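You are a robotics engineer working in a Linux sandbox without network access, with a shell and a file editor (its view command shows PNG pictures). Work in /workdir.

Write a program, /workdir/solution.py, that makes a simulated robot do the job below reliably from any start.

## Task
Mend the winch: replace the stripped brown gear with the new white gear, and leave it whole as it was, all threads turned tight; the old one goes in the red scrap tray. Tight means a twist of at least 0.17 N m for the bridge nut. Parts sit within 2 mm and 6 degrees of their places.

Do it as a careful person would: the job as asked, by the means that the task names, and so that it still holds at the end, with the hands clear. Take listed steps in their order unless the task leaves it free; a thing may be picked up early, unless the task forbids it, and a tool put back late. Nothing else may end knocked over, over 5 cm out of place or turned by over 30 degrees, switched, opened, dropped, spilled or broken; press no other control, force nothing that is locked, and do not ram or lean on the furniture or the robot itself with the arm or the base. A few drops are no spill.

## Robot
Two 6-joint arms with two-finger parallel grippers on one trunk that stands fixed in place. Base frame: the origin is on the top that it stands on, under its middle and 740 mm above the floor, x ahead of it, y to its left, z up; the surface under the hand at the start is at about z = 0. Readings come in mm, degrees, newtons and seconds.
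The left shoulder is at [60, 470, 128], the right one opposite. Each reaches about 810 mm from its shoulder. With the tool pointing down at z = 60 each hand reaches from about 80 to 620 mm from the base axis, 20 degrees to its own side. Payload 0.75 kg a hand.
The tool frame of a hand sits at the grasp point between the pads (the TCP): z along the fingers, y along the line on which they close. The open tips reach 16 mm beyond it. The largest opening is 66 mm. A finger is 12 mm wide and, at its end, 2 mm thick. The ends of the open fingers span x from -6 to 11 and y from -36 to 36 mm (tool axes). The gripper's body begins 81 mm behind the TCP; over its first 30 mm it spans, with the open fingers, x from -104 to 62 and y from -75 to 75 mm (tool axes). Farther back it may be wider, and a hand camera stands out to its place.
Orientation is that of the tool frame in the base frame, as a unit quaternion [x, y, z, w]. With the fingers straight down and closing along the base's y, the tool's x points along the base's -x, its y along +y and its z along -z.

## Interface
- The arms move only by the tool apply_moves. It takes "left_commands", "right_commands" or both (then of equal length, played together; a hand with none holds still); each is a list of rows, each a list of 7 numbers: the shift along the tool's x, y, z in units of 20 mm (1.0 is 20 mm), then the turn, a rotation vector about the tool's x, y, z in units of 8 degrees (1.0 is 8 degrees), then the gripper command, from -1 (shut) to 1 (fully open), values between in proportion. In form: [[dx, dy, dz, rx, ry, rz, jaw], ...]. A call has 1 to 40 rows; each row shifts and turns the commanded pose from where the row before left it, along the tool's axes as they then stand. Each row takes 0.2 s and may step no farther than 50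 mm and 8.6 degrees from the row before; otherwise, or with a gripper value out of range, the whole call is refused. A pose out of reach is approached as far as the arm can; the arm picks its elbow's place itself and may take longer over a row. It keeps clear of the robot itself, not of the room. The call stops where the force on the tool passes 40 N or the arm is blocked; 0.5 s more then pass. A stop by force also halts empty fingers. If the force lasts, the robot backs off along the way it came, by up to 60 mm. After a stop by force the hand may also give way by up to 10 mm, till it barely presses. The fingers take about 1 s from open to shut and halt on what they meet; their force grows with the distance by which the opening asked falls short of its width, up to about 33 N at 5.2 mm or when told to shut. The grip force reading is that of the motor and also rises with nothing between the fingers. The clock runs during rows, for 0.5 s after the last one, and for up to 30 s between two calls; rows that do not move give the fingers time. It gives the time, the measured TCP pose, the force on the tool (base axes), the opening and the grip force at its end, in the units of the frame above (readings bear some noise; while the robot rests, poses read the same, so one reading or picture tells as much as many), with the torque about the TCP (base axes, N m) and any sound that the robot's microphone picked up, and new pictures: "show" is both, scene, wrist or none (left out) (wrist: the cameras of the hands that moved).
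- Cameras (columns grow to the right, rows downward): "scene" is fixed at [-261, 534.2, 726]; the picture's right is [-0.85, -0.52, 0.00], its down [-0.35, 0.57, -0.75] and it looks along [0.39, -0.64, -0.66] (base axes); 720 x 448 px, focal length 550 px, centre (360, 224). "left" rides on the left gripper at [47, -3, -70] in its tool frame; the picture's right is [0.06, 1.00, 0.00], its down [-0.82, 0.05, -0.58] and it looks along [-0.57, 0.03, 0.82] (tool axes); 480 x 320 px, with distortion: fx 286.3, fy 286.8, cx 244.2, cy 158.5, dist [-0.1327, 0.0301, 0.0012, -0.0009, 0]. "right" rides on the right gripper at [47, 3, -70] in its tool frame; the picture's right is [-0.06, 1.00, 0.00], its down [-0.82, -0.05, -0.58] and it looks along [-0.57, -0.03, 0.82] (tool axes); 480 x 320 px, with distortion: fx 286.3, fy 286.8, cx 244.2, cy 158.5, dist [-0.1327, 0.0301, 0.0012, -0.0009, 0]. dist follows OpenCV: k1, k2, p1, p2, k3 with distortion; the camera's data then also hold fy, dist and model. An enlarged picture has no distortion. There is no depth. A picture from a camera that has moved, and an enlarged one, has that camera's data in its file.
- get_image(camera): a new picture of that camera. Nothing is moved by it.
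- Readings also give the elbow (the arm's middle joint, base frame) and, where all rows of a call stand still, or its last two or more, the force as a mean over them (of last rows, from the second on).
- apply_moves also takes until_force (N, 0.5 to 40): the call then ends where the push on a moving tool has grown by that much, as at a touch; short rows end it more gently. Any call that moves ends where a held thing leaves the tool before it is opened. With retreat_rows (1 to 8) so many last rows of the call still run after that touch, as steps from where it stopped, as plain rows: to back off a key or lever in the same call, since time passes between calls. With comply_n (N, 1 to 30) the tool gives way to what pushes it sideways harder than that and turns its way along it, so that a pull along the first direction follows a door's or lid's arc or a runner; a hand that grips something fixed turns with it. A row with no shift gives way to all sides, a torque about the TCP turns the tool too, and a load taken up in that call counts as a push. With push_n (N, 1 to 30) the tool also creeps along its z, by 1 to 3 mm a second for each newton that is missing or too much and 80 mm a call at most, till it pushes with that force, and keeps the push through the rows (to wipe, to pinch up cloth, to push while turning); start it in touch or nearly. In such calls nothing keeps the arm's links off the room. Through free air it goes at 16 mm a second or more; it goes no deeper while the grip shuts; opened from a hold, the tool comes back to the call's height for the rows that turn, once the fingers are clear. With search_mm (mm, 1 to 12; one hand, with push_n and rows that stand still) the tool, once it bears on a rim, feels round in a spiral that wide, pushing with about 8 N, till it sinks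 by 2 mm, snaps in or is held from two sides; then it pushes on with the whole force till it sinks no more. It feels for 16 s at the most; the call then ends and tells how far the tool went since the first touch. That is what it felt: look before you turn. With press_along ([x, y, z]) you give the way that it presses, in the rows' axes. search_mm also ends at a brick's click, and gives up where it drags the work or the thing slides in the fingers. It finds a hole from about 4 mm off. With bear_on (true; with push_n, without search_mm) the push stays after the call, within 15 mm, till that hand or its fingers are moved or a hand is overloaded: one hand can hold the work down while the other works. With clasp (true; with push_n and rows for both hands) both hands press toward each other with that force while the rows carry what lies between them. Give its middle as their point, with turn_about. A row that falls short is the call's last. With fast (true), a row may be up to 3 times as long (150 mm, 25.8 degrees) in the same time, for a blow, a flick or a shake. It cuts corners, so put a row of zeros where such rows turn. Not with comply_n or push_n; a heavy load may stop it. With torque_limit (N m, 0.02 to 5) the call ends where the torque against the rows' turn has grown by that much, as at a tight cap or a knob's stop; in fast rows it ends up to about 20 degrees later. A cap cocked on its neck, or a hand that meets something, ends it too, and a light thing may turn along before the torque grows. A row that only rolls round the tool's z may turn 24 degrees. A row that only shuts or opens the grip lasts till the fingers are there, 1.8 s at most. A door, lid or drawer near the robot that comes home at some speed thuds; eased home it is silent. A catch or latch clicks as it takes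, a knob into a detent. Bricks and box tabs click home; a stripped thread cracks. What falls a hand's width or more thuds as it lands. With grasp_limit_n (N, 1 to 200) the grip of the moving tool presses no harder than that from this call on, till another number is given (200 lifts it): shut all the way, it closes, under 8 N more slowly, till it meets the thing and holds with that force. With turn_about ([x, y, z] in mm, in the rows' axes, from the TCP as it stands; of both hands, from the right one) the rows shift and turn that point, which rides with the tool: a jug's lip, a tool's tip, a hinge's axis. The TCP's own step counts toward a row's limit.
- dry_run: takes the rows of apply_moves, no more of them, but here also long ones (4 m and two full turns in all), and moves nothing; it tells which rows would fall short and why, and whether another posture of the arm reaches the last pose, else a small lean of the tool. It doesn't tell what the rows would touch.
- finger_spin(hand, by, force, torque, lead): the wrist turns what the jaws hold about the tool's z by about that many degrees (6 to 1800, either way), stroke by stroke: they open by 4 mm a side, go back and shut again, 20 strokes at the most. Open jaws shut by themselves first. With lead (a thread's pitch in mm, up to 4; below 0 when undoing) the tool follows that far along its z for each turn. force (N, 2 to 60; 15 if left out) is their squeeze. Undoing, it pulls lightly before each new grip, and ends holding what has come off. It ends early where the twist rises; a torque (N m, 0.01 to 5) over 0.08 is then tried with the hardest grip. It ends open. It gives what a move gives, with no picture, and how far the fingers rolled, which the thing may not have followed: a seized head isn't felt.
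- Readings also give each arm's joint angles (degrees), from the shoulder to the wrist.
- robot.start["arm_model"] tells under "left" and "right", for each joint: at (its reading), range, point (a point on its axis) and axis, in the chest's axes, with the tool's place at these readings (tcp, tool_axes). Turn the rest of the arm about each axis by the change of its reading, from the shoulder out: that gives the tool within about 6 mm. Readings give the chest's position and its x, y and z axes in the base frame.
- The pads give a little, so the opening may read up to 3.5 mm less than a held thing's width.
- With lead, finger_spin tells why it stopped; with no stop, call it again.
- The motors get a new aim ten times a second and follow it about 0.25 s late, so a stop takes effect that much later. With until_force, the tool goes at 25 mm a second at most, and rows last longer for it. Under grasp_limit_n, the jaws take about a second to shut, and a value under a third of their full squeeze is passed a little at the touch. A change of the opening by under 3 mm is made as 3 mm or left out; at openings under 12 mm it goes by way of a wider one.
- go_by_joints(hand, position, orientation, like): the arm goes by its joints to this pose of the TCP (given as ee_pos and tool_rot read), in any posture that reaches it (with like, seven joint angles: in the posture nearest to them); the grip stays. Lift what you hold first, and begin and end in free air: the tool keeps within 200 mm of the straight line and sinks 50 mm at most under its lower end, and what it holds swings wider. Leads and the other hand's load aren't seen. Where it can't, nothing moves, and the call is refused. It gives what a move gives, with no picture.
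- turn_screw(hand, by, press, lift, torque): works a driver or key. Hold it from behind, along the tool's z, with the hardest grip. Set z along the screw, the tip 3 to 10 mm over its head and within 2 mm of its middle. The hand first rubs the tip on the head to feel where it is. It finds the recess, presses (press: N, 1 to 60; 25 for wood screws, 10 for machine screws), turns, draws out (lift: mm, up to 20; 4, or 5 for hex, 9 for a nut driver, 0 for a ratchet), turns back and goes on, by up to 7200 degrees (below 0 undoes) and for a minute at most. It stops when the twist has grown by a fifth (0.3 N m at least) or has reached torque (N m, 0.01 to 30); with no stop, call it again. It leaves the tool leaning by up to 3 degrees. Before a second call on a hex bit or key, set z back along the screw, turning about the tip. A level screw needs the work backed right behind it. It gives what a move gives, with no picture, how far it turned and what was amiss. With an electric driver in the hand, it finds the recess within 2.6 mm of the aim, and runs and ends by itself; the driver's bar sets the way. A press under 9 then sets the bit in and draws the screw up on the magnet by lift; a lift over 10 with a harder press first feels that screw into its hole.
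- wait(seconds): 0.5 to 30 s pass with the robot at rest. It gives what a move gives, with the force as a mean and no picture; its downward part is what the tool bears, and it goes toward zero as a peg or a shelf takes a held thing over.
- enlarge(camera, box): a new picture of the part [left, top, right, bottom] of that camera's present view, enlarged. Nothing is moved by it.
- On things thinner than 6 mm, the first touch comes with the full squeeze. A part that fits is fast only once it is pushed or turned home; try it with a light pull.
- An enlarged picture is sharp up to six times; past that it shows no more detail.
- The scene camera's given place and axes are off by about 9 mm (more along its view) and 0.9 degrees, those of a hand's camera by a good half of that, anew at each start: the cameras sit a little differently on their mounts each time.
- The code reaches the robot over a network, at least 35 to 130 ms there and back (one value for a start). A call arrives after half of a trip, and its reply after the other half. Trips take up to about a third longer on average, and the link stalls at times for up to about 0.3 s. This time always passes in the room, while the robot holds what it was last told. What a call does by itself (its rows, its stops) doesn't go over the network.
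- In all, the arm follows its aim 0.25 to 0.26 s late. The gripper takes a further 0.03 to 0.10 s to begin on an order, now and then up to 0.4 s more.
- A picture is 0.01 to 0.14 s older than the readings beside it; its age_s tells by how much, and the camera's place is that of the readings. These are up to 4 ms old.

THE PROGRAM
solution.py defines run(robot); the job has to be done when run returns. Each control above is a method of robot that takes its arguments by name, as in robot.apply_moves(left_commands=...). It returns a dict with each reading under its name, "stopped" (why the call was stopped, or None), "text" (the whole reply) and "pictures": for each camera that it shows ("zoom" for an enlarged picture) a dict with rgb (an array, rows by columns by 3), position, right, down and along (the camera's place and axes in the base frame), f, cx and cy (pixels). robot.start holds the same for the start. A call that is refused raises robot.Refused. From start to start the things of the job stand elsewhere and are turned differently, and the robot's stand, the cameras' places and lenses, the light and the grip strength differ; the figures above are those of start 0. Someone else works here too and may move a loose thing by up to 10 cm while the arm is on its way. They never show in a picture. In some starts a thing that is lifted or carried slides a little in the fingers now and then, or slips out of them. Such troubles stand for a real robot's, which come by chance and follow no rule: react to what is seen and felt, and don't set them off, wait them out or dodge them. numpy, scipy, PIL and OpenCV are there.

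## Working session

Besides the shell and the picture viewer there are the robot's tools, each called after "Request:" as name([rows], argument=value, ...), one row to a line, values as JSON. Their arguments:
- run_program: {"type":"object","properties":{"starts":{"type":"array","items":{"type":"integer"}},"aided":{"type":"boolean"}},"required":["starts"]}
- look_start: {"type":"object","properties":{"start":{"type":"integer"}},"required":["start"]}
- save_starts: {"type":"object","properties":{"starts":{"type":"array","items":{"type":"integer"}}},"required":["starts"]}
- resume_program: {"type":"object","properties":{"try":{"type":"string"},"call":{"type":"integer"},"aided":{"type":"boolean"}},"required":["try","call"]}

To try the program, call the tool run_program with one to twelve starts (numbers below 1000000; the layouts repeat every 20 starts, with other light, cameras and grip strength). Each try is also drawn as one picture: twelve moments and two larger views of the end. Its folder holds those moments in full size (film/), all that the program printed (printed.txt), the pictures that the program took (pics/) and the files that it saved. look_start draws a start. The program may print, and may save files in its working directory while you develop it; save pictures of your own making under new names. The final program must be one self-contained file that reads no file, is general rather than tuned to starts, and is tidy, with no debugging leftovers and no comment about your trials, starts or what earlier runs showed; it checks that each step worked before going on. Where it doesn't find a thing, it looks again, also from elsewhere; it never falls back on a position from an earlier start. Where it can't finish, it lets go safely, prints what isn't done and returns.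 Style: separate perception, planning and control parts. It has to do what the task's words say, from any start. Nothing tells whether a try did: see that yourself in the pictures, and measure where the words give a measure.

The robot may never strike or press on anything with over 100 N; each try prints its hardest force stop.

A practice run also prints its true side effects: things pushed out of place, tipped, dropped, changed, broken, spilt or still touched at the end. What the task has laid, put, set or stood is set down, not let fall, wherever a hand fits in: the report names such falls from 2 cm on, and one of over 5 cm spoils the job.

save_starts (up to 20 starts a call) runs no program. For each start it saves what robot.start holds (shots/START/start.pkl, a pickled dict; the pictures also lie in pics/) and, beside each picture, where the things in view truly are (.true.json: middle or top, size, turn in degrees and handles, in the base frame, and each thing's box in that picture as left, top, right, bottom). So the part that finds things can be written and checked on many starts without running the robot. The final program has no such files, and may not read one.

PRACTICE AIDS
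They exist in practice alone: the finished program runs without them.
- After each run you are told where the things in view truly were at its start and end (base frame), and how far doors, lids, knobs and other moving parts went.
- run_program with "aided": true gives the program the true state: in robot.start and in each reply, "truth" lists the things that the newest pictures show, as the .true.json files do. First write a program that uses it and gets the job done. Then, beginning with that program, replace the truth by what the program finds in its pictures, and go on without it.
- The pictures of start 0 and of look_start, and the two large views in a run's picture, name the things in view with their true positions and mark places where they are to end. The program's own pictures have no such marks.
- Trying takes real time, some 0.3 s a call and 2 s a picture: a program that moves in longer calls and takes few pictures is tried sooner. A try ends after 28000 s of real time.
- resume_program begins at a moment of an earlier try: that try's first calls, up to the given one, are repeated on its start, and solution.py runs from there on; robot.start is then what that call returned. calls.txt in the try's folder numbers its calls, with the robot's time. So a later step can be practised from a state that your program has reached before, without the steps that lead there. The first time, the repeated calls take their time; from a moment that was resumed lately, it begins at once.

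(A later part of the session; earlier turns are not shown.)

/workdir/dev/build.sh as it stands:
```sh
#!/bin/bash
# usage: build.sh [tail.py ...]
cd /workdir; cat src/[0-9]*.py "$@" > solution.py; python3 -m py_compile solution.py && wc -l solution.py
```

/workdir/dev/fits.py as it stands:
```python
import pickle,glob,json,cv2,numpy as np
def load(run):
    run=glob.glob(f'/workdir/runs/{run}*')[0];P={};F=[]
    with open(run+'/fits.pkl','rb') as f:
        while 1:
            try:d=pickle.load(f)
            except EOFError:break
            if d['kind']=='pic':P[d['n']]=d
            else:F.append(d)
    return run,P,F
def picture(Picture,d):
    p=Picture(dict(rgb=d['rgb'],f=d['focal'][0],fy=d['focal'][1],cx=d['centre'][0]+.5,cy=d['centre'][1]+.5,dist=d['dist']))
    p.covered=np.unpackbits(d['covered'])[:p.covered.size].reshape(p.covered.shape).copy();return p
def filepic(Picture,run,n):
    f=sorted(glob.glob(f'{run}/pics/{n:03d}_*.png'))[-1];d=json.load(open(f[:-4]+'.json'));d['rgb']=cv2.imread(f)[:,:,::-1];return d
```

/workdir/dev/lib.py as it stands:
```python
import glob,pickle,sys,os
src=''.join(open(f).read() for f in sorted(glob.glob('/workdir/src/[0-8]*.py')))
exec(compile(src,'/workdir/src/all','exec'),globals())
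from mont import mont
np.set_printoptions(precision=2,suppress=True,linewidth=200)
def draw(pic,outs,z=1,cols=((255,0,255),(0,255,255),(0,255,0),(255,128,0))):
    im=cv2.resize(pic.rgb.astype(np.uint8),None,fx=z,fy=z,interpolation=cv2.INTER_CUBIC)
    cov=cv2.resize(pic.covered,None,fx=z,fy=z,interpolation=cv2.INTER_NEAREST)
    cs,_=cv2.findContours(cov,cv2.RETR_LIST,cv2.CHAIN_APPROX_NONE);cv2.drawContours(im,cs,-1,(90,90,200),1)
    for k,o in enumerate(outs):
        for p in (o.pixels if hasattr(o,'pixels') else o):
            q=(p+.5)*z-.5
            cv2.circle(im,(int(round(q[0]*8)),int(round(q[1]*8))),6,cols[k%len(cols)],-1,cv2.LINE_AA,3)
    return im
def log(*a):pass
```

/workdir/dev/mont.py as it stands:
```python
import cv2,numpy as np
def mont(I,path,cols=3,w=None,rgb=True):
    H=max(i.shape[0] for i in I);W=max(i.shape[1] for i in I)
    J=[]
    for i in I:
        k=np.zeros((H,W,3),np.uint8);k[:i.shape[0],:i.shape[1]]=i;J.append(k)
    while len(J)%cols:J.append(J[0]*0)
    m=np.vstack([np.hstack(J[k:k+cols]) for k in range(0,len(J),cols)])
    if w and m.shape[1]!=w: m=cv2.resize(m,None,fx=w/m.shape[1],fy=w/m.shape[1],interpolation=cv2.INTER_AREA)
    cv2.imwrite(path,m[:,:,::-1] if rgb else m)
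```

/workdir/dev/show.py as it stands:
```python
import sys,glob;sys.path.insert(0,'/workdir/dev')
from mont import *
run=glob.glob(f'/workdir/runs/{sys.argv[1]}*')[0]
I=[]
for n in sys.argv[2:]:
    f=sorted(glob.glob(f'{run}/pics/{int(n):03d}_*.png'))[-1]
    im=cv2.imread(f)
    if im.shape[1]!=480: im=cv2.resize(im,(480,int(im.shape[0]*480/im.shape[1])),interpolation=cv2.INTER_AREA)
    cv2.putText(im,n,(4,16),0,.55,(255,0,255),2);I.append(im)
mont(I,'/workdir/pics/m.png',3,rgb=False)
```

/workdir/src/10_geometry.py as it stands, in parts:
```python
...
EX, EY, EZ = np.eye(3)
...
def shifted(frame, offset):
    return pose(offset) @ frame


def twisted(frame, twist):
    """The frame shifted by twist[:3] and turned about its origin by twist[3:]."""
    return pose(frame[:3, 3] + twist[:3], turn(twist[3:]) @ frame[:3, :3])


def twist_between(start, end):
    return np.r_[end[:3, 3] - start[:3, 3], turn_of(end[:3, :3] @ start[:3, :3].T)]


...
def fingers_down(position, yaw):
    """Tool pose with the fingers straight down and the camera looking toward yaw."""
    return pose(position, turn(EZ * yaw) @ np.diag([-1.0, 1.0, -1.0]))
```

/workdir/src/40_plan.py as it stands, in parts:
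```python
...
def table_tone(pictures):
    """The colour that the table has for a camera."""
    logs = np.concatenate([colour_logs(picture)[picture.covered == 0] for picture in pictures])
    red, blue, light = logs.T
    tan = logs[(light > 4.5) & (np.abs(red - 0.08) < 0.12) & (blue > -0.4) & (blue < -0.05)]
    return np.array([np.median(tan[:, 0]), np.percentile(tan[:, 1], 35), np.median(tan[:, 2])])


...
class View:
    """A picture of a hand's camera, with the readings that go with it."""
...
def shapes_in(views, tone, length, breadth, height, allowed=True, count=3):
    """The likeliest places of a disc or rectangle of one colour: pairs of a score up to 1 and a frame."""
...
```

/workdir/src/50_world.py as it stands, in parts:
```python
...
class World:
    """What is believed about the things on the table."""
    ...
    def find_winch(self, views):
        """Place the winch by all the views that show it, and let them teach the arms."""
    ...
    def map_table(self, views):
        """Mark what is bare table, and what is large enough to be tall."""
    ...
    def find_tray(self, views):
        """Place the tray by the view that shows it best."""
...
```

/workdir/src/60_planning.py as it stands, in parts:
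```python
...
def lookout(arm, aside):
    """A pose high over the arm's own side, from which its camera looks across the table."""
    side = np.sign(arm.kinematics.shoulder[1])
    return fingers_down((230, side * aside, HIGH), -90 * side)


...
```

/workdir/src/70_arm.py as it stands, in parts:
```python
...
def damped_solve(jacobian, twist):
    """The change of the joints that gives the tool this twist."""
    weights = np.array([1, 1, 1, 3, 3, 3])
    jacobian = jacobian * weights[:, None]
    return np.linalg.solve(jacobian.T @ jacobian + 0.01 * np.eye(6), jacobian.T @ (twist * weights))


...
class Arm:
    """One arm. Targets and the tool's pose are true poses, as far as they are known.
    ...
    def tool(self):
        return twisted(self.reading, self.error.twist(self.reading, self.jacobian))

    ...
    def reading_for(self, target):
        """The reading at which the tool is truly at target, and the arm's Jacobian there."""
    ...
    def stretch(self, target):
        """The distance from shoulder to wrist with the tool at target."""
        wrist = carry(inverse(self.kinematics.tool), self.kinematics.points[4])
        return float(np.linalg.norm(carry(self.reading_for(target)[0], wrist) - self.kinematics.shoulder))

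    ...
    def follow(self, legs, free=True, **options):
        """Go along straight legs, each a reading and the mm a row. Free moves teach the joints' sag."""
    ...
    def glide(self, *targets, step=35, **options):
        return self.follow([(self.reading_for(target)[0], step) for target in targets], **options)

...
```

Request:
run_program(starts=[20,22,23,24,25,27,28,19], aided=true)

```text
start 20: the program ran to its end; ended at 455 s after 217 calls; force stops 1, the hardest at 49 N; side effects: none; picture: runs/021_start20/film.png
truly, at the start (base frame, mm): white gear middle [148.0, -236.0, 20.0], turned 168.0 degrees; green gear middle [135.0, -50.0, 56.0], turned -90.0 degrees; red gear middle [135.0, -90.0, 72.0], turned -90.0 degrees; bearing bridge middle [135.0, -50.0, 76.0], turned -90.0 degrees; winch drum middle [135.0, -90.0, 92.0], turned -90.0 degrees; bridge nut middle [135.0, 36.0, 87.0], turned -90.0 degrees; bridge nut middle [135.0, -136.0, 87.0], turned -90.0 degrees; stripped brown gear middle [135.0, -10.0, 51.0], turned -90.0 degrees; scrap tray top [186.0, 271.0, 4.0], turned -67.0 degrees; leaflet middle [425.0, -14.0, 133.0], turned -87.0 degrees; red scrap tray middle [186.0, 271.0, 14.0], turned -67.0 degrees
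truly, at the end (base frame, mm): white gear middle [146.0, -234.0, 20.0], turned 167.0 degrees; green gear middle [257.0, -353.0, 15.0], turned -154.0 degrees; red gear middle [3.0, -134.0, 21.0], turned -86.0 degrees; bearing bridge middle [256.0, -182.0, 4.0], turned -89.0 degrees; winch drum middle [29.0, -214.0, 11.0], turned -71.0 degrees; bridge nut middle [109.0, 175.0, 8.0], turned 159.0 degrees; bridge nut middle [192.0, -264.0, 8.0], turned 7.0 degrees; stripped brown gear middle [193.0, 275.0, 24.0], turned -88.0 degrees; scrap tray top [186.0, 271.0, 4.0], turned -67.0 degrees; red scrap tray middle [186.0, 271.0, 14.0], turned -67.0 degrees; leaflet middle [425.0, -14.0, 133.0], turned -87.0 degrees
white gear SETBACK the right arm did not get through

start 22: the program ran to its end; ended at 1011 s after 461 calls; force stops 0; side effects: none; picture: runs/021_start22/film.png
truly, at the start (base frame, mm): white gear middle [277.0, -171.0, 20.0], turned 58.0 degrees; green gear middle [185.0, 0.0, 56.0], turned -90.0 degrees; red gear middle [185.0, -40.0, 72.0], turned -90.0 degrees; bearing bridge middle [185.0, 0.0, 76.0], turned -90.0 degrees; winch drum middle [185.0, -40.0, 92.0], turned -90.0 degrees; bridge nut middle [185.0, 86.0, 87.0], turned -90.0 degrees; bridge nut middle [185.0, -86.0, 87.0], turned -90.0 degrees; stripped brown gear middle [185.0, 40.0, 51.0], turned -90.0 degrees; scrap tray top [175.0, 242.0, 4.0], turned -110.0 degrees; leaflet middle [482.0, -38.0, 133.0], turned -85.0 degrees; red scrap tray middle [175.0, 242.0, 14.0], turned -110.0 degrees
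truly, at the end (base frame, mm): white gear middle [185.0, 40.0, 51.0], turned 120.0 degrees; green gear middle [185.0, 0.0, 56.0], turned -90.0 degrees; red gear middle [185.0, -40.0, 72.0], turned -90.0 degrees; bearing bridge middle [185.0, 0.0, 76.0], turned -90.0 degrees; winch drum middle [185.0, -40.0, 92.0], turned -90.0 degrees; bridge nut middle [185.0, 86.0, 88.0], turned 128.0 degrees; bridge nut middle [185.0, -86.0, 88.0], turned 127.0 degrees; stripped brown gear middle [174.0, 240.0, 24.0], turned -91.0 degrees; scrap tray top [175.0, 242.0, 4.0], turned -110.0 degrees; red scrap tray middle [175.0, 242.0, 14.0], turned -110.0 degrees
done

start 23: the program ran to its end; ended at 980 s after 442 calls; force stops 0; side effects: none; picture: runs/021_start23/film.png
truly, at the start (base frame, mm): white gear middle [265.0, -263.0, 20.0], turned 177.0 degrees; green gear middle [235.0, -50.0, 56.0], turned -90.0 degrees; red gear middle [235.0, -90.0, 72.0], turned -90.0 degrees; bearing bridge middle [235.0, -50.0, 76.0], turned -90.0 degrees; winch drum middle [235.0, -90.0, 92.0], turned -90.0 degrees; bridge nut middle [235.0, 36.0, 87.0], turned -90.0 degrees; bridge nut middle [235.0, -136.0, 87.0], turned -90.0 degrees; stripped brown gear middle [235.0, -10.0, 51.0], turned -90.0 degrees; scrap tray top [293.0, 222.0, 4.0], turned -90.0 degrees; leaflet middle [461.0, -85.0, 133.0], turned -83.0 degrees; red scrap tray middle [293.0, 222.0, 14.0], turned -90.0 degrees
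truly, at the end (base frame, mm): white gear middle [235.0, -10.0, 51.0], turned -76.0 degrees; green gear middle [235.0, -50.0, 56.0], turned -94.0 degrees; red gear middle [235.0, -90.0, 72.0], turned -89.0 degrees; bearing bridge middle [235.0, -50.0, 76.0], turned -90.0 degrees; winch drum middle [235.0, -90.0, 92.0], turned -89.0 degrees; bridge nut middle [235.0, 36.0, 88.0], turned 96.0 degrees; bridge nut middle [235.0, -136.0, 88.0], turned 103.0 degrees; stripped brown gear middle [294.0, 217.0, 24.0], turned -91.0 degrees; scrap tray top [293.0, 222.0, 4.0], turned -90.0 degrees; red scrap tray middle [293.0, 222.0, 14.0], turned -90.0 degrees
done

start 24: the program ran to its end; ended at 323 s after 150 calls; force stops 0; side effects: none; picture: runs/021_start24/film.png
truly, at the start (base frame, mm): white gear middle [348.0, -349.0, 20.0], turned 82.0 degrees; green gear middle [285.0, -100.0, 56.0], turned -90.0 degrees; red gear middle [285.0, -140.0, 72.0], turned -90.0 degrees; bearing bridge middle [285.0, -100.0, 76.0], turned -90.0 degrees; winch drum middle [285.0, -140.0, 92.0], turned -90.0 degrees; bridge nut middle [285.0, -14.0, 87.0], turned -90.0 degrees; bridge nut middle [285.0, -186.0, 87.0], turned -90.0 degrees; stripped brown gear middle [285.0, -60.0, 51.0], turned -90.0 degrees; scrap tray top [299.0, 144.0, 4.0], turned -87.0 degrees; red scrap tray middle [299.0, 144.0, 14.0], turned -87.0 degrees; leaflet middle [584.0, -159.0, 133.0], turned -83.0 degrees
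truly, at the end (base frame, mm): white gear middle [348.0, -349.0, 20.0], turned 82.0 degrees; green gear middle [285.0, -100.0, 56.0], turned -90.0 degrees; red gear middle [285.0, -140.0, 72.0], turned -90.0 degrees; bearing bridge middle [285.0, -100.0, 76.0], turned -90.0 degrees; winch drum middle [180.0, -266.0, 11.0], turned -76.0 degrees; bridge nut middle [285.0, -14.0, 93.0], turned -101.0 degrees; bridge nut middle [239.0, -320.0, 8.0], turned 159.0 degrees; stripped brown gear middle [285.0, -60.0, 51.0], turned -90.0 degrees; scrap tray top [299.0, 144.0, 4.0], turned -87.0 degrees; red scrap tray middle [299.0, 144.0, 14.0], turned -87.0 degrees; leaflet middle [584.0, -159.0, 133.0], turned -83.0 degrees
near nut SETBACK the hand does not get back to the near nut

start 25: the program ran to its end; ended at 214 s after 100 calls; force stops 0; side effects: none; picture: runs/021_start25/film.png
truly, at the start (base frame, mm): white gear middle [441.0, -161.0, 20.0], turned -76.0 degrees; green gear middle [335.0, -50.0, 56.0], turned -90.0 degrees; red gear middle [335.0, -90.0, 72.0], turned -90.0 degrees; bearing bridge middle [335.0, -50.0, 76.0], turned -90.0 degrees; winch drum middle [335.0, -90.0, 92.0], turned -90.0 degrees; bridge nut middle [335.0, 36.0, 87.0], turned -90.0 degrees; bridge nut middle [335.0, -136.0, 87.0], turned -90.0 degrees; stripped brown gear middle [335.0, -10.0, 51.0], turned -90.0 degrees; scrap tray top [396.0, 258.0, 4.0], turned -88.0 degrees; red scrap tray middle [396.0, 258.0, 14.0], turned -88.0 degrees; leaflet middle [625.0, -43.0, 133.0], turned -94.0 degrees
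truly, at the end (base frame, mm): white gear middle [441.0, -161.0, 20.0], turned -76.0 degrees; green gear middle [335.0, -50.0, 56.0], turned -90.0 degrees; red gear middle [335.0, -90.0, 72.0], turned -90.0 degrees; bearing bridge middle [335.0, -50.0, 76.0], turned -90.0 degrees; winch drum middle [230.0, -219.0, 11.0], turned -79.0 degrees; bridge nut middle [335.0, 36.0, 87.0], turned -90.0 degrees; bridge nut middle [279.0, -269.0, 8.0], turned 41.0 degrees; stripped brown gear middle [335.0, -10.0, 51.0], turned -90.0 degrees; scrap tray top [396.0, 258.0, 4.0], turned -88.0 degrees; red scrap tray middle [396.0, 258.0, 14.0], turned -88.0 degrees; leaflet middle [625.0, -43.0, 133.0], turned -94.0 degrees
near nut SETBACK the fingers meet something at the near nut

start 27: the program ran to its end; ended at 427 s after 199 calls; force stops 0; side effects: none; picture: runs/021_start27/film.png
truly, at the start (base frame, mm): white gear middle [395.0, -193.0, 20.0], turned -81.0 degrees; green gear middle [285.0, -50.0, 56.0], turned -90.0 degrees; red gear middle [285.0, -90.0, 72.0], turned -90.0 degrees; bearing bridge middle [285.0, -50.0, 76.0], turned -90.0 degrees; winch drum middle [285.0, -90.0, 92.0], turned -90.0 degrees; bridge nut middle [285.0, 36.0, 87.0], turned -90.0 degrees; bridge nut middle [285.0, -136.0, 87.0], turned -90.0 degrees; stripped brown gear middle [285.0, -10.0, 51.0], turned -90.0 degrees; scrap tray top [365.0, 261.0, 4.0], turned -90.0 degrees; red scrap tray middle [365.0, 261.0, 14.0], turned -90.0 degrees; leaflet middle [579.0, 38.0, 133.0], turned -95.0 degrees
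truly, at the end (base frame, mm): white gear middle [395.0, -193.0, 20.0], turned -81.0 degrees; green gear middle [159.0, -51.0, 15.0], turned -104.0 degrees; red gear middle [316.0, -272.0, 21.0], turned -146.0 degrees; bearing bridge middle [114.0, -214.0, 4.0], turned -90.0 degrees; winch drum middle [187.0, -222.0, 11.0], turned -73.0 degrees; bridge nut middle [214.0, 157.0, 8.0], turned 32.0 degrees; bridge nut middle [235.0, -269.0, 8.0], turned 167.0 degrees; stripped brown gear middle [285.0, -10.0, 51.0], turned -90.0 degrees; scrap tray top [365.0, 261.0, 4.0], turned -90.0 degrees; leaflet middle [579.0, 38.0, 133.0], turned -95.0 degrees; red scrap tray middle [365.0, 261.0, 14.0], turned -90.0 degrees
brown gear SETBACK the fingers meet something at the brown gear

start 28: the program ran to its end; ended at 1011 s after 446 calls; force stops 0; side effects: none; picture: runs/021_start28/film.png
truly, at the start (base frame, mm): white gear middle [351.0, -141.0, 20.0], turned 80.0 degrees; green gear middle [235.0, -100.0, 56.0], turned -90.0 degrees; red gear middle [235.0, -140.0, 72.0], turned -90.0 degrees; bearing bridge middle [235.0, -100.0, 76.0], turned -90.0 degrees; winch drum middle [235.0, -140.0, 92.0], turned -90.0 degrees; bridge nut middle [235.0, -14.0, 87.0], turned -90.0 degrees; bridge nut middle [235.0, -186.0, 87.0], turned -90.0 degrees; stripped brown gear middle [235.0, -60.0, 51.0], turned -90.0 degrees; scrap tray top [231.0, 119.0, 4.0], turned 27.0 degrees; red scrap tray middle [231.0, 119.0, 14.0], turned 27.0 degrees; leaflet middle [510.0, -191.0, 133.0], turned -88.0 degrees
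truly, at the end (base frame, mm): white gear middle [235.0, -60.0, 51.0], turned 156.0 degrees; green gear middle [235.0, -100.0, 56.0], turned -89.0 degrees; red gear middle [235.0, -140.0, 72.0], turned -90.0 degrees; bearing bridge middle [235.0, -100.0, 76.0], turned -90.0 degrees; winch drum middle [235.0, -140.0, 92.0], turned -90.0 degrees; bridge nut middle [235.0, -14.0, 88.0], turned 137.0 degrees; bridge nut middle [235.0, -186.0, 87.0], turned 104.0 degrees; stripped brown gear middle [237.0, 116.0, 24.0], turned -138.0 degrees; scrap tray top [231.0, 119.0, 4.0], turned 27.0 degrees; leaflet middle [510.0, -191.0, 133.0], turned -88.0 degrees; red scrap tray middle [231.0, 119.0, 14.0], turned 27.0 degrees
done

start 19: the program ran to its end; ended at 989 s after 440 calls; force stops 0; side effects: none; picture: runs/021_start19/film.png
truly, at the start (base frame, mm): white gear middle [371.0, -199.0, 20.0], turned 101.0 degrees; green gear middle [235.0, 0.0, 56.0], turned -90.0 degrees; red gear middle [235.0, -40.0, 72.0], turned -90.0 degrees; bearing bridge middle [235.0, 0.0, 76.0], turned -90.0 degrees; winch drum middle [235.0, -40.0, 92.0], turned -90.0 degrees; bridge nut middle [235.0, 86.0, 87.0], turned -90.0 degrees; bridge nut middle [235.0, -86.0, 87.0], turned -90.0 degrees; stripped brown gear middle [235.0, 40.0, 51.0], turned -90.0 degrees; leaflet middle [554.0, 16.0, 133.0], turned -89.0 degrees; red scrap tray middle [227.0, 298.0, 14.0], turned -99.0 degrees
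truly, at the end (base frame, mm): white gear middle [235.0, 40.0, 51.0], turned 174.0 degrees; green gear middle [235.0, 0.0, 56.0], turned -96.0 degrees; red gear middle [235.0, -40.0, 72.0], turned -90.0 degrees; bearing bridge middle [235.0, 0.0, 76.0], turned -90.0 degrees; winch drum middle [123.0, -240.0, 11.0], turned -111.0 degrees; bridge nut middle [235.0, 86.0, 88.0], turned 126.0 degrees; bridge nut middle [235.0, -86.0, 88.0], turned 120.0 degrees; stripped brown gear middle [223.0, 296.0, 24.0], turned -89.0 degrees; red scrap tray middle [227.0, 298.0, 14.0], turned -99.0 degrees; leaflet middle [554.0, 16.0, 133.0], turned -89.0 degrees
drum SETBACK the drum is not seen where it should be
```

```bash
cd /workdir/runs; f(){ sed 's/ sd \[.*//; s/ M \[[^]]*\]//' 021_start$1/log.txt | grep -v "genexpr" | awk '/SETBACK/{print; exit} {print}' | tail -$2 | cut -c1-210; echo; }; f 20 9; f 24 16; f 25 16; f 27 14
```

```text
    fit#52 sight_winch n=24 sup=0.71 [ 1.8 -1.7  2.8 -1.3 -0.1  0.7]
    fit#52 fit_part n=158 sup=0.89 [ 0.8  0.6 -1.   0.5 -0.9 -0. ]
CHECKPOINT g brown gear call 211 real 360s
== put_on white gear
  [447] l tool [226.8 403.6 319.3] tilt [-0.   0.1] yaw -89.4 lag [-2.1  0.1 -3.5 -0.6  0.2  0.1] F [-4.4 -0.1 -7.7] w 33.9 0.1 
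== take_hold white gear 
  [448] r tool [ 225.7 -405.2  324.2] tilt [-0.6 -1.3] yaw 89.0 lag [-2.7 -1.1 -0.1 -0.1 -0.   0. ] F [-1.7  0.6 -2.2] w 36.9 0.0 
  [452] r tool [ 496.4 -437.5  178.8] tilt [-0.4  1. ] yaw 0.6 lag [-54.8  13.   93.1   1.    0.8  13.5] F [0.7 0.5 1.1] w 36.9 0.1 stopped in row 19 (right hand): the force on the tool passed its limit at 49 N
SETBACK the right arm did not get through

      TRUTH bridge nut0 [285.0, -14.0, 93.0] -102.0 0
  [306] r tool [288.3 -13.2 105.9] tilt [-0.4  1. ] yaw -176.5 lag [-4.4  2.4  2.3 -0.4  0.2  0.5] F [2.8 9.  5.9] w 23.3 33.0 
      TRUTH bridge nut0 [285.0, -14.0, 93.0] -101.0 0
  [307] r tool [288.4 -13.3 106. ] tilt [-0.7  1.2] yaw -176.5 lag [ -4.3   2.3 -11.6  -0.6   0.4   0.5] F [ -6.4  -9.5 -15.9] w 23.3 33.4 
  [308] r tool [288.3 -13.2 105.9] tilt [-0.7  1.2] yaw -176.5 lag [-4.4  2.4  2.3 -0.6  0.4  0.5] F [ 4.  11.1  8. ] w 23.3 32.8 
  [310] r tool [291.4 -14.4 105.7] tilt [-0.7  0.9] yaw -176.5 lag [-1.3  1.2  2.1 -0.6  0.1  0.5] F [-1.3 -0.7  1.5] w 48.4 0.1 
  [313] r tool [290.8 -15.4 103.8] tilt [-0.9  0.1] yaw -56.4 lag [-1.1 -0.5  0.3 -0.9  0.   0.9] F [-1.  -2.9 -0.5] w 48.4 0.1 
   miss [0.1 2.1 3.7]
  [315] r tool [290.6 -13.4 104. ] tilt [-0.3 -0.1] yaw -57.0 lag [-1.2  1.3  0.3 -0.4 -0.   0.2] F [0.4 2.3 0.7] w 48.4 0.1 
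   miss [0.3 0.1 3.5]
  [317] r tool [291.8 -13.4 110.4] tilt [ 0.2 -0. ] yaw -56.8 lag [-0.2  1.3  4.  -0.2  0.   0.2] F [-0.6 -0.7  2.4] w 48.4 0.1 
   miss [-0.9  0.1 -2.9]
  [318] r tool [290.3 -12.6 110.1] tilt [-0.1 -0.2] yaw -56.5 lag [-1.   2.   6.  -0.3 -0.2  0.5] F [1.1 3.2 3.9] w 48.4 0.0 
   miss [ 0.6 -0.7 -2.7]
  [320] r tool [290.8 -12.6 106.7] tilt [0.2 0.2] yaw -56.8 lag [-0.9  2.6  4.5 -0.1 -0.   0.4] F [0.7 1.2 3.2] w 48.4 0.1 
SETBACK the hand does not get back to the near nut

CHECKPOINT g far nut call 91 real 170s
== take_off near nut
  [199] r tool [ 230.7 -400.1  318.8] tilt [-0.3  0.3] yaw 89.9 lag [-0.8  0.6 -1.5 -0.2  0.8 -0. ] F [-1.7  0.7 -5.3] w 45.3 0.2 
== unscrew near nut
== take_hold near nut 
  [201] l tool [228.3 406.3 319.9] tilt [ 0.8 -2.2] yaw -90.4 lag [-0.4  2.  -1.3 -0.9 -0.1 -0. ] F [-1.1  0.2 -0.7] w 46.9 0.1 
  [205] l tool [330.2  32.1 135.9] tilt [ 1.5 -0.1] yaw -177.7 lag [ 3.3  2.   0.1  0.2 -0.   0.6] F [-7.  11.2 -1.8] w 46.9 0.0 
    fit#20 sight_winch n=302 sup=0.90 [-1.1  3.4 -0.1 -0.5 -0.1  0.9]
  [207] l tool [335.8  33.6 113.6] tilt [ 0.4 -0.5] yaw -177.9 lag [-0.8 -2.6 -3.1 -0.  -0.1 -0.2] F [  6.  -10.6   2. ] w 46.9 0.1 
    fit#21 sight_winch n=279 sup=0.89 [-0.7 -0.2 -0.2 -0.1 -0.1  0.3]
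   lineup [-0.3  2.   5.2] [-0.5  0.4  0.6]
  [209] l tool [336.6  35.9 120.4] tilt [-0.2  0. ] yaw -177.5 lag [-0.3 -2.  -0.3 -0.4  0.1 -0.1] F [ 4.  -7.1  2.8] w 46.9 0.0 
    fit#22 sight_winch n=288 sup=0.88 [-0.1  0.2 -0.2 -0.1  0.1  0.2]
   lineup [-0.4  0.2 -1.5] [0.2 0.  0.1]
  [211] l tool [338.   34.9 107.2] tilt [-0.3 -0.3] yaw -177.5 lag [ 4.7 -0.9  4.3 -0.6 -0.2  0.2] F [ 1.  -1.2  3.8] w 46.9 0.1 
SETBACK the fingers meet something at the near nut

== scrap brown gear
  [412] r tool [ 226.5 -401.   321.2] tilt [1.3 0.3] yaw 90.4 lag [-2.  -0.8 -3.   0.6  1.   0.2] F [-1.3  1.7 -6. ] w 33.9 0.1 
== take_hold brown gear 
  [414] l tool [227.8 400.5 319.3] tilt [-0.6  0.8] yaw -90.3 lag [-2.9  1.1 -0.7 -0.1  0.6  0.2] F [-0.3 -0.5 -1.7] w 35.4 0.0 
  [418] l tool [287.2 -11.7 110.4] tilt [1.  0.4] yaw -89.5 lag [ 1.7  1.2 -0.1  0.5  0.2  0.3] F [ 0.7 -1.3  3.1] w 35.4 0.2 
    fit#43 sight_winch n=554 sup=0.91 [ 0.8 -1.1 -0.6 -0.2  0.4 -0.1]
  [420] l tool [286.8  -9.5  85.7] tilt [0.6 0.4] yaw -89.7 lag [-3.9 -0.2 -6.8  0.8  0.6  0.3] F [-0.4 -2.5  0.5] w 35.4 0.0 
    fit#44 sight_winch n=485 sup=0.92 [ 0.1 -0.1  0.3  0.1  0.1  0.1]
   lineup [ 1.4 -0.9  9.5] [-0.5 -0.3  0.2]
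  [422] l tool [287.9 -10.6  94. ] tilt [-0.1  0.1] yaw -89.7 lag [-3.6 -1.  -5.5  0.5  0.6  0.1] F [ 1.8 -7.9  2.1] w 35.4 0.0 
    fit#45 sight_winch n=518 sup=0.94 [ 0.   0.2 -0.4 -0.1  0.1  0. ]
   lineup [0.1 0.6 0.7] [ 0.1 -0.1  0.1]
  [424] l tool [288.5 -10.7  77.6] tilt [-0.4 -0.3] yaw -89.6 lag [-0.2 -0.   0.6  0.2  0.3 -0. ] F [ 1.1 -0.6  4.1] w 35.4 0.1 
SETBACK the fingers meet something at the brown gear
```

```bash
cd /workdir; cat > dev/t_set.py <<'EOF'
def run(robot):
    arms=[Arm(robot,s) for s in('left','right')];out=[]
    for arm in sorted(arms, key=lambda arm: abs(arm.tool[1, 3])):
        arm.glide(fingers_down(lookout(arm, 400)[:3, 3], 0), lookout(arm, 400))
    def settle(a,target,first,pause,step,up=1.0):
        reading,jac=a.reading_for(target);rise=damped_solve(jac,np.r_[8*EZ,0,0,0])
        ru=np.where(rise<-.1,-1,1)*np.maximum(np.abs(rise),up);top=twisted(reading,jac@ru)
        a.follow([(top,first)]+[(top,first)]*pause+[(reading,step)])
    for a,sg in zip(arms,(1,-1)):
        for xy in ((270,-20),(200,130)):
            T=fingers_down([xy[0],sg*xy[1],165],-90*sg)
            for v,var in enumerate(((30,0,6),(10,2,3),(10,2,1.5),(10,2,3,.6))):
                a.glide(fingers_down([230,sg*300,200],-90*sg));a.glide(shifted(T,25*EZ));E=[]
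                for k in range(3):
                    settle(a,T,*var);E.append(twist_between(T,a.tool))
                G=shifted(T,-20*EZ);a.glide(G,step=3,until_force=10,free=False);E.append(twist_between(G,a.tool))
                a.glide(G,step=3,until_force=10);E.append(twist_between(G,a.tool))
                out.append((a.side,round(a.stretch(T)),v,np.array(E)))
        a.glide(lookout(a,400))
    pickle.dump(out,open('set.pkl','wb'))
EOF
dev/build.sh dev/hooks.py dev/t_set.py; python3 -c "
import cv2;im=cv2.imread('/workdir/runs/021_start20/film.png');print(im.shape)"; ls runs/021_start20/film runs/021_start20/pics | tail -22
```

```text
1550 solution.py
(1000, 1280, 3)
232_right.json
232_right.png
237_right.json
237_right.png
240_left.json
240_left.png
241_left.json
241_left.png
242_left.json
242_left.png
246_left.json
246_left.png
247_left.json
247_left.png
251_left.json
251_left.png
254_right.json
254_right.png
256_right.json
256_right.png
258_scene.json
258_scene.png
```

Request:
run_program(starts=[24,25,27])

```text
start 24: the program ran to its end; ended at 275 s after 116 calls; force stops 0; side effects: none; picture: runs/022_start24/film.png
truly, at the start (base frame, mm): white gear middle [348.0, -349.0, 20.0], turned 82.0 degrees; green gear middle [285.0, -100.0, 56.0], turned -90.0 degrees; red gear middle [285.0, -140.0, 72.0], turned -90.0 degrees; bearing bridge middle [285.0, -100.0, 76.0], turned -90.0 degrees; winch drum middle [285.0, -140.0, 92.0], turned -90.0 degrees; bridge nut middle [285.0, -14.0, 87.0], turned -90.0 degrees; bridge nut middle [285.0, -186.0, 87.0], turned -90.0 degrees; stripped brown gear middle [285.0, -60.0, 51.0], turned -90.0 degrees; scrap tray top [299.0, 144.0, 4.0], turned -87.0 degrees; red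 scrap tray middle [299.0, 144.0, 14.0], turned -87.0 degrees; leaflet middle [584.0, -159.0, 133.0], turned -83.0 degrees
truly, at the end (base frame, mm): white gear middle [348.0, -349.0, 20.0], turned 82.0 degrees; green gear middle [285.0, -100.0, 56.0], turned -90.0 degrees; red gear middle [285.0, -140.0, 72.0], turned -90.0 degrees; bearing bridge middle [285.0, -100.0, 76.0], turned -90.0 degrees; winch drum middle [285.0, -140.0, 92.0], turned -90.0 degrees; bridge nut middle [285.0, -14.0, 87.0], turned -90.0 degrees; bridge nut middle [285.0, -186.0, 87.0], turned -90.0 degrees; stripped brown gear middle [285.0, -60.0, 51.0], turned -90.0 degrees; scrap tray top [299.0, 144.0, 4.0], turned -87.0 degrees; red scrap tray middle [299.0, 144.0, 14.0], turned -87.0 degrees

start 25: the program ran to its end; ended at 264 s after 116 calls; force stops 0; side effects: none; picture: runs/022_start25/film.png
truly, at the start (base frame, mm): white gear middle [441.0, -161.0, 20.0], turned -76.0 degrees; green gear middle [335.0, -50.0, 56.0], turned -90.0 degrees; red gear middle [335.0, -90.0, 72.0], turned -90.0 degrees; bearing bridge middle [335.0, -50.0, 76.0], turned -90.0 degrees; winch drum middle [335.0, -90.0, 92.0], turned -90.0 degrees; bridge nut middle [335.0, 36.0, 87.0], turned -90.0 degrees; bridge nut middle [335.0, -136.0, 87.0], turned -90.0 degrees; stripped brown gear middle [335.0, -10.0, 51.0], turned -90.0 degrees; scrap tray top [396.0, 258.0, 4.0], turned -88.0 degrees; red scrap tray middle [396.0, 258.0, 14.0], turned -88.0 degrees; leaflet middle [625.0, -43.0, 133.0], turned -94.0 degrees
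truly, at the end (base frame, mm): white gear middle [441.0, -161.0, 20.0], turned -76.0 degrees; green gear middle [335.0, -50.0, 56.0], turned -90.0 degrees; red gear middle [335.0, -90.0, 72.0], turned -90.0 degrees; bearing bridge middle [335.0, -50.0, 76.0], turned -90.0 degrees; winch drum middle [335.0, -90.0, 92.0], turned -90.0 degrees; bridge nut middle [335.0, 36.0, 87.0], turned -90.0 degrees; bridge nut middle [335.0, -136.0, 87.0], turned -90.0 degrees; stripped brown gear middle [335.0, -10.0, 51.0], turned -90.0 degrees; scrap tray top [396.0, 258.0, 4.0], turned -88.0 degrees; red scrap tray middle [396.0, 258.0, 14.0], turned -88.0 degrees

start 27: the program ran to its end; ended at 270 s after 116 calls; force stops 0; side effects: none; picture: runs/022_start27/film.png
truly, at the start (base frame, mm): white gear middle [395.0, -193.0, 20.0], turned -81.0 degrees; green gear middle [285.0, -50.0, 56.0], turned -90.0 degrees; red gear middle [285.0, -90.0, 72.0], turned -90.0 degrees; bearing bridge middle [285.0, -50.0, 76.0], turned -90.0 degrees; winch drum middle [285.0, -90.0, 92.0], turned -90.0 degrees; bridge nut middle [285.0, 36.0, 87.0], turned -90.0 degrees; bridge nut middle [285.0, -136.0, 87.0], turned -90.0 degrees; stripped brown gear middle [285.0, -10.0, 51.0], turned -90.0 degrees; scrap tray top [365.0, 261.0, 4.0], turned -90.0 degrees; red scrap tray middle [365.0, 261.0, 14.0], turned -90.0 degrees; leaflet middle [579.0, 38.0, 133.0], turned -95.0 degrees
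truly, at the end (base frame, mm): white gear middle [395.0, -193.0, 20.0], turned -81.0 degrees; green gear middle [285.0, -50.0, 56.0], turned -90.0 degrees; red gear middle [285.0, -90.0, 72.0], turned -90.0 degrees; bearing bridge middle [285.0, -50.0, 76.0], turned -90.0 degrees; winch drum middle [285.0, -90.0, 92.0], turned -90.0 degrees; bridge nut middle [285.0, 36.0, 87.0], turned -90.0 degrees; bridge nut middle [285.0, -136.0, 87.0], turned -90.0 degrees; stripped brown gear middle [285.0, -10.0, 51.0], turned -90.0 degrees; scrap tray top [365.0, 261.0, 4.0], turned -90.0 degrees; red scrap tray middle [365.0, 261.0, 14.0], turned -90.0 degrees
```

```bash
cd /workdir; cat > dev/set1.py <<'EOF'
import pickle,glob,sys,numpy as np
np.set_printoptions(precision=1,suppress=True,linewidth=200)
D=[x for f in sorted(glob.glob(f'runs/{sys.argv[1]}*/set.pkl')) for x in pickle.load(open(f,'rb'))]
for v in sorted({d[2] for d in D}):
  for far in (1,0):
    E=np.array([d[3] for d in D if d[2]==v and (d[1]>540)==far])
    print(v,'far' if far else 'near',len(E),'xy',np.sqrt((E[:,:,:2]**2).sum(2).mean(0)),'z rms',np.sqrt((E[:,:,2]**2).mean(0)),'z mean',E[:,:,2].mean(0),'tilt',np.sqrt((E[:,:,3:5]**2).sum(2).mean(0)))
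print({d[1] for d in D})
EOF
python3 dev/set1.py 022; python3 dev/show.py 021_start20 256 258
```

```text
0 far 6 xy [2.6 1.2 0.7 0.7 1.2] z rms [6.6 0.9 0.7 1.  0.9] z mean [-6.4 -0.8 -0.3  0.4  0.3] tilt [0.7 0.3 0.2 0.2 0.3]
0 near 6 xy [2.  0.7 0.8 0.9 0.8] z rms [1.  0.4 0.5 0.6 0.9] z mean [ 0.5  0.3  0.1  0.5 -0.6] tilt [0.4 0.3 0.2 0.2 0.3]
1 far 6 xy [1.9 0.5 0.9 1.3 1.5] z rms [6.  1.7 0.9 7.  6.5] z mean [-5.8 -1.4 -0.1  3.3  2.9] tilt [0.3 0.3 0.3 0.3 0.2]
1 near 6 xy [1.8 0.7 0.9 0.8 1.1] z rms [0.9 0.9 0.8 0.7 0.7] z mean [-0.2  0.  -0.4  0.4 -0.3] tilt [0.3 0.3 0.2 0.2 0.4]
2 far 6 xy [2.4 1.6 0.8 1.5 1.3] z rms [5.6 1.1 1.3 1.2 1.1] z mean [-5.6 -1.   0.   0.8  0.3] tilt [0.5 0.2 0.2 0.4 0.3]
2 near 6 xy [2.2 0.9 0.9 1.3 0.9] z rms [1.5 0.8 0.8 1.  0.8] z mean [ 0.   0.7  0.6  0.3 -0.3] tilt [0.4 0.3 0.2 0.2 0.2]
3 far 6 xy [2.1 1.  1.  1.1 1.3] z rms [5.  1.3 0.9 1.3 0.7] z mean [-4.7 -0.7  0.1 -0.8 -0.1] tilt [0.5 0.3 0.2 0.3 0.2]
3 near 6 xy [1.5 0.6 0.6 0.7 0.7] z rms [0.7 0.5 0.6 0.6 1.4] z mean [-0.2 -0.1 -0.4 -0.3 -1.2] tilt [0.2 0.2 0.2 0.2 0.3]
{437, 438, 583}
```

View /workdir/pics/m.png

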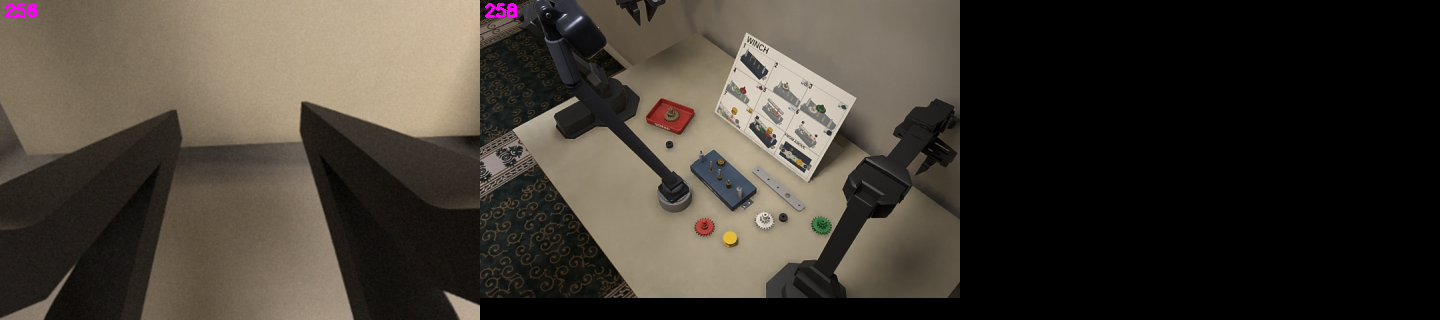

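```bash
cd /workdir; cat > dev/fric2.py <<'EOF'
import sys,re;sys.path.insert(0,'/workdir/dev')
from lib import *
st=pickle.load(open('shots/0/start.pkl','rb'))
class Rb:start=st
A={'l':Arm(Rb,'left'),'r':Arm(Rb,'right')}
num=lambda s:np.array([float(x) for x in s.split()])
for run in sorted(glob.glob('runs/022*')):
  for side in 'lr':
    a=A[side];R=[];q0=None
    for l in open(run+'/log.txt'):
        m=re.match(r'\s+\[\d+\] (\w) tool \[(.*?)\] tilt \[(.*?)\] yaw (\S+) lag \[(.*?)\] F \[(.*?)\] M \[(.*?)\]',l)
        if not m or m[1]!=side or 'stopped' in l:continue
        T=fingers_down(num(m[2]),float(m[4]))
        if abs(T[2,3]-165)>50:continue
        J=a.reading_for(T)[1];lag=damped_solve(J,num(m[5]));tau=J.T@np.r_[num(m[6])/1000*180/np.pi,num(m[7])]
        R.append((a.stretch(T),T[2,3],lag,tau))
    far=[r for r in R if r[0]>540]
    if run.endswith('27'):
        for r in far[:18]:print(side,round(r[1],1),r[2],r[3])
EOF
python3 dev/fric2.py | head -18
cat > dev/sv2.py <<'EOF'
import sys,time;sys.path.insert(0,'/workdir/dev')
from lib import *
from fits import picture
def survey(run):
    n=int(run.split('start')[1])%20;st=pickle.load(open(f'/workdir/shots/{n}/start.pkl','rb'))
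    class Rb:start=st
    A={k:Arm(Rb,k) for k in('left','right')};V=[]
    for d in pickle.load(open(run+'/views.pkl','rb')):
        a=A[d['side']];a.mount=d['mount'];v=View.__new__(View);v.arm,v.picture,v.reading,v.jacobian,v.held,v.classes=a,picture(Picture,d),d['reading'],d['jacobian'],[],None;V.append(v)
    for a in A.values():a.table_tone=table_tone([v.picture for v in V if v.arm is a])
    T={}
    for l in open(run+'/log.txt'):
        if 'TRUTH' in l:
            k=l.split('TRUTH ')[1].split(' [')[0]
            T.setdefault(k,np.array(eval('['+l.split('[')[1].split(']')[0]+']')))
    return World([a.kinematics.shoulder for a in A.values()]),A,V,T
if __name__=='__main__':
    w,A,V,T=survey(sys.argv[1]);print(w.find_winch(V),w.find_tray(V),[a.table_tone for a in A.values()]);w.map_table(V);p=w.parts['white gear']
    print([(round(s,2),f[:2,3]) for s,f in shapes_in(V,'white',0,58,8,count=8)],T['white gear'])
    I=[]
    for v in V:
        c=v.classes;im=v.picture.rgb.astype(np.uint8).copy();I.append(im.copy())
    for v in V:
        c=v.classes;im=np.zeros((320,480,3),np.uint8);im[c['table']]=(150,130,60);im[c['white']]=255;I.append(im)
    mont(I,'/workdir/pics/m.png',6,w=1800)
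EOF
python3 dev/sv2.py runs/021_start20
```

```text
l 189.0 [-0.19 -0.98  1.54 -0.15 -0.72 -0.32] [-0.25  2.47  4.58 -0.08  3.96 -0.13]
l 156.7 [ 0.35  1.45 -0.58  0.07  0.24  0.56] [ 0.27 -1.32 -4.48  0.18 -4.1   0.11]
l 163.6 [ 0.34  1.38 -0.59 -0.21  0.2   0.21] [ 0.84 -1.2  -4.49  0.4  -4.21  0.12]
l 164.8 [ 0.46  1.5  -0.84 -0.16  0.46  0.24] [ 0.58 -1.36 -4.65  0.31 -4.31  0.11]
l 145.1 [ 0.51  1.59 -1.02 -0.47  0.52 -0.13] [ 0.61 -1.33 -4.74  0.25 -4.16 -0.08]
l 144.3 [ 0.46  1.49 -0.67 -0.25  0.28 -0.16] [ 0.59 -1.6  -4.89  0.08 -4.16 -0.07]
l 191.6 [-0.17  0.39 -1.25 -0.48  0.65 -0.4 ] [-0.31  1.62  3.81 -0.06  3.88 -0.13]
l 161.9 [ 0.52  1.57 -0.99 -0.38  0.56  0.37] [ 0.56 -1.32 -4.63  0.21 -4.33  0.12]
l 164.5 [ 0.49  1.45 -0.81 -0.38  0.5   0.34] [ 0.53 -0.83 -3.64  0.23 -3.54  0.1 ]
l 165.3 [ 0.31  1.53 -1.05  0.11  0.54  0.22] [ 0.44  0.16 -2.64  0.24 -3.13  0.13]
l 145.9 [-0.3   1.66 -1.43 -0.2   0.98 -0.11] [-0.17 -0.94 -4.46 -0.05 -4.08 -0.15]
l 146.1 [-0.29  0.99 -0.26 -0.43  0.28  0.19] [-0.31  1.74  1.49 -0.19  0.47  0.04]
l 190.1 [-0.23  0.08 -0.56 -0.18  0.62 -0.08] [-0.18  1.87  4.03 -0.13  3.83 -0.15]
l 160.2 [ 0.38  1.58 -1.26 -0.44  0.68  0.13] [ 0.05 -1.22 -4.13  0.03 -3.81  0.11]
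l 163.2 [ 0.37  1.69 -1.34 -0.02  0.72  0.17] [ 0.33 -1.27 -4.65  0.2  -4.34  0.1 ]
l 165.6 [ 0.33  1.91 -1.92  0.11  1.03  0.24] [ 0.15 -1.61 -4.65  0.17 -4.19  0.14]
l 145.6 [-0.05  1.82 -1.86 -0.21  1.03  0.24] [ 0.09 -1.62 -4.5   0.1  -3.73  0.1 ]
l 144.8 [-0.21  1.62 -1.51 -0.61  1.04  0.35] [ 0.09  1.57  0.76 -0.   -0.21  0.04]
True True [array([ 0.07, -0.15,  5.11], dtype=float32), array([ 0.09, -0.15,  5.25], dtype=float32)]
[(0.44, array([629., 178.])), (0.44, array([560., 535.])), (0.44, array([ 551., -446.])), (0.41, array([626.,  40.])), (0.29, array([ 602., -116.])), (0.28, array([503., 478.])), (0.28, array([611., 289.])), (0.28, array([ 122., -152.]))] [ 148. -236.   20.]
```

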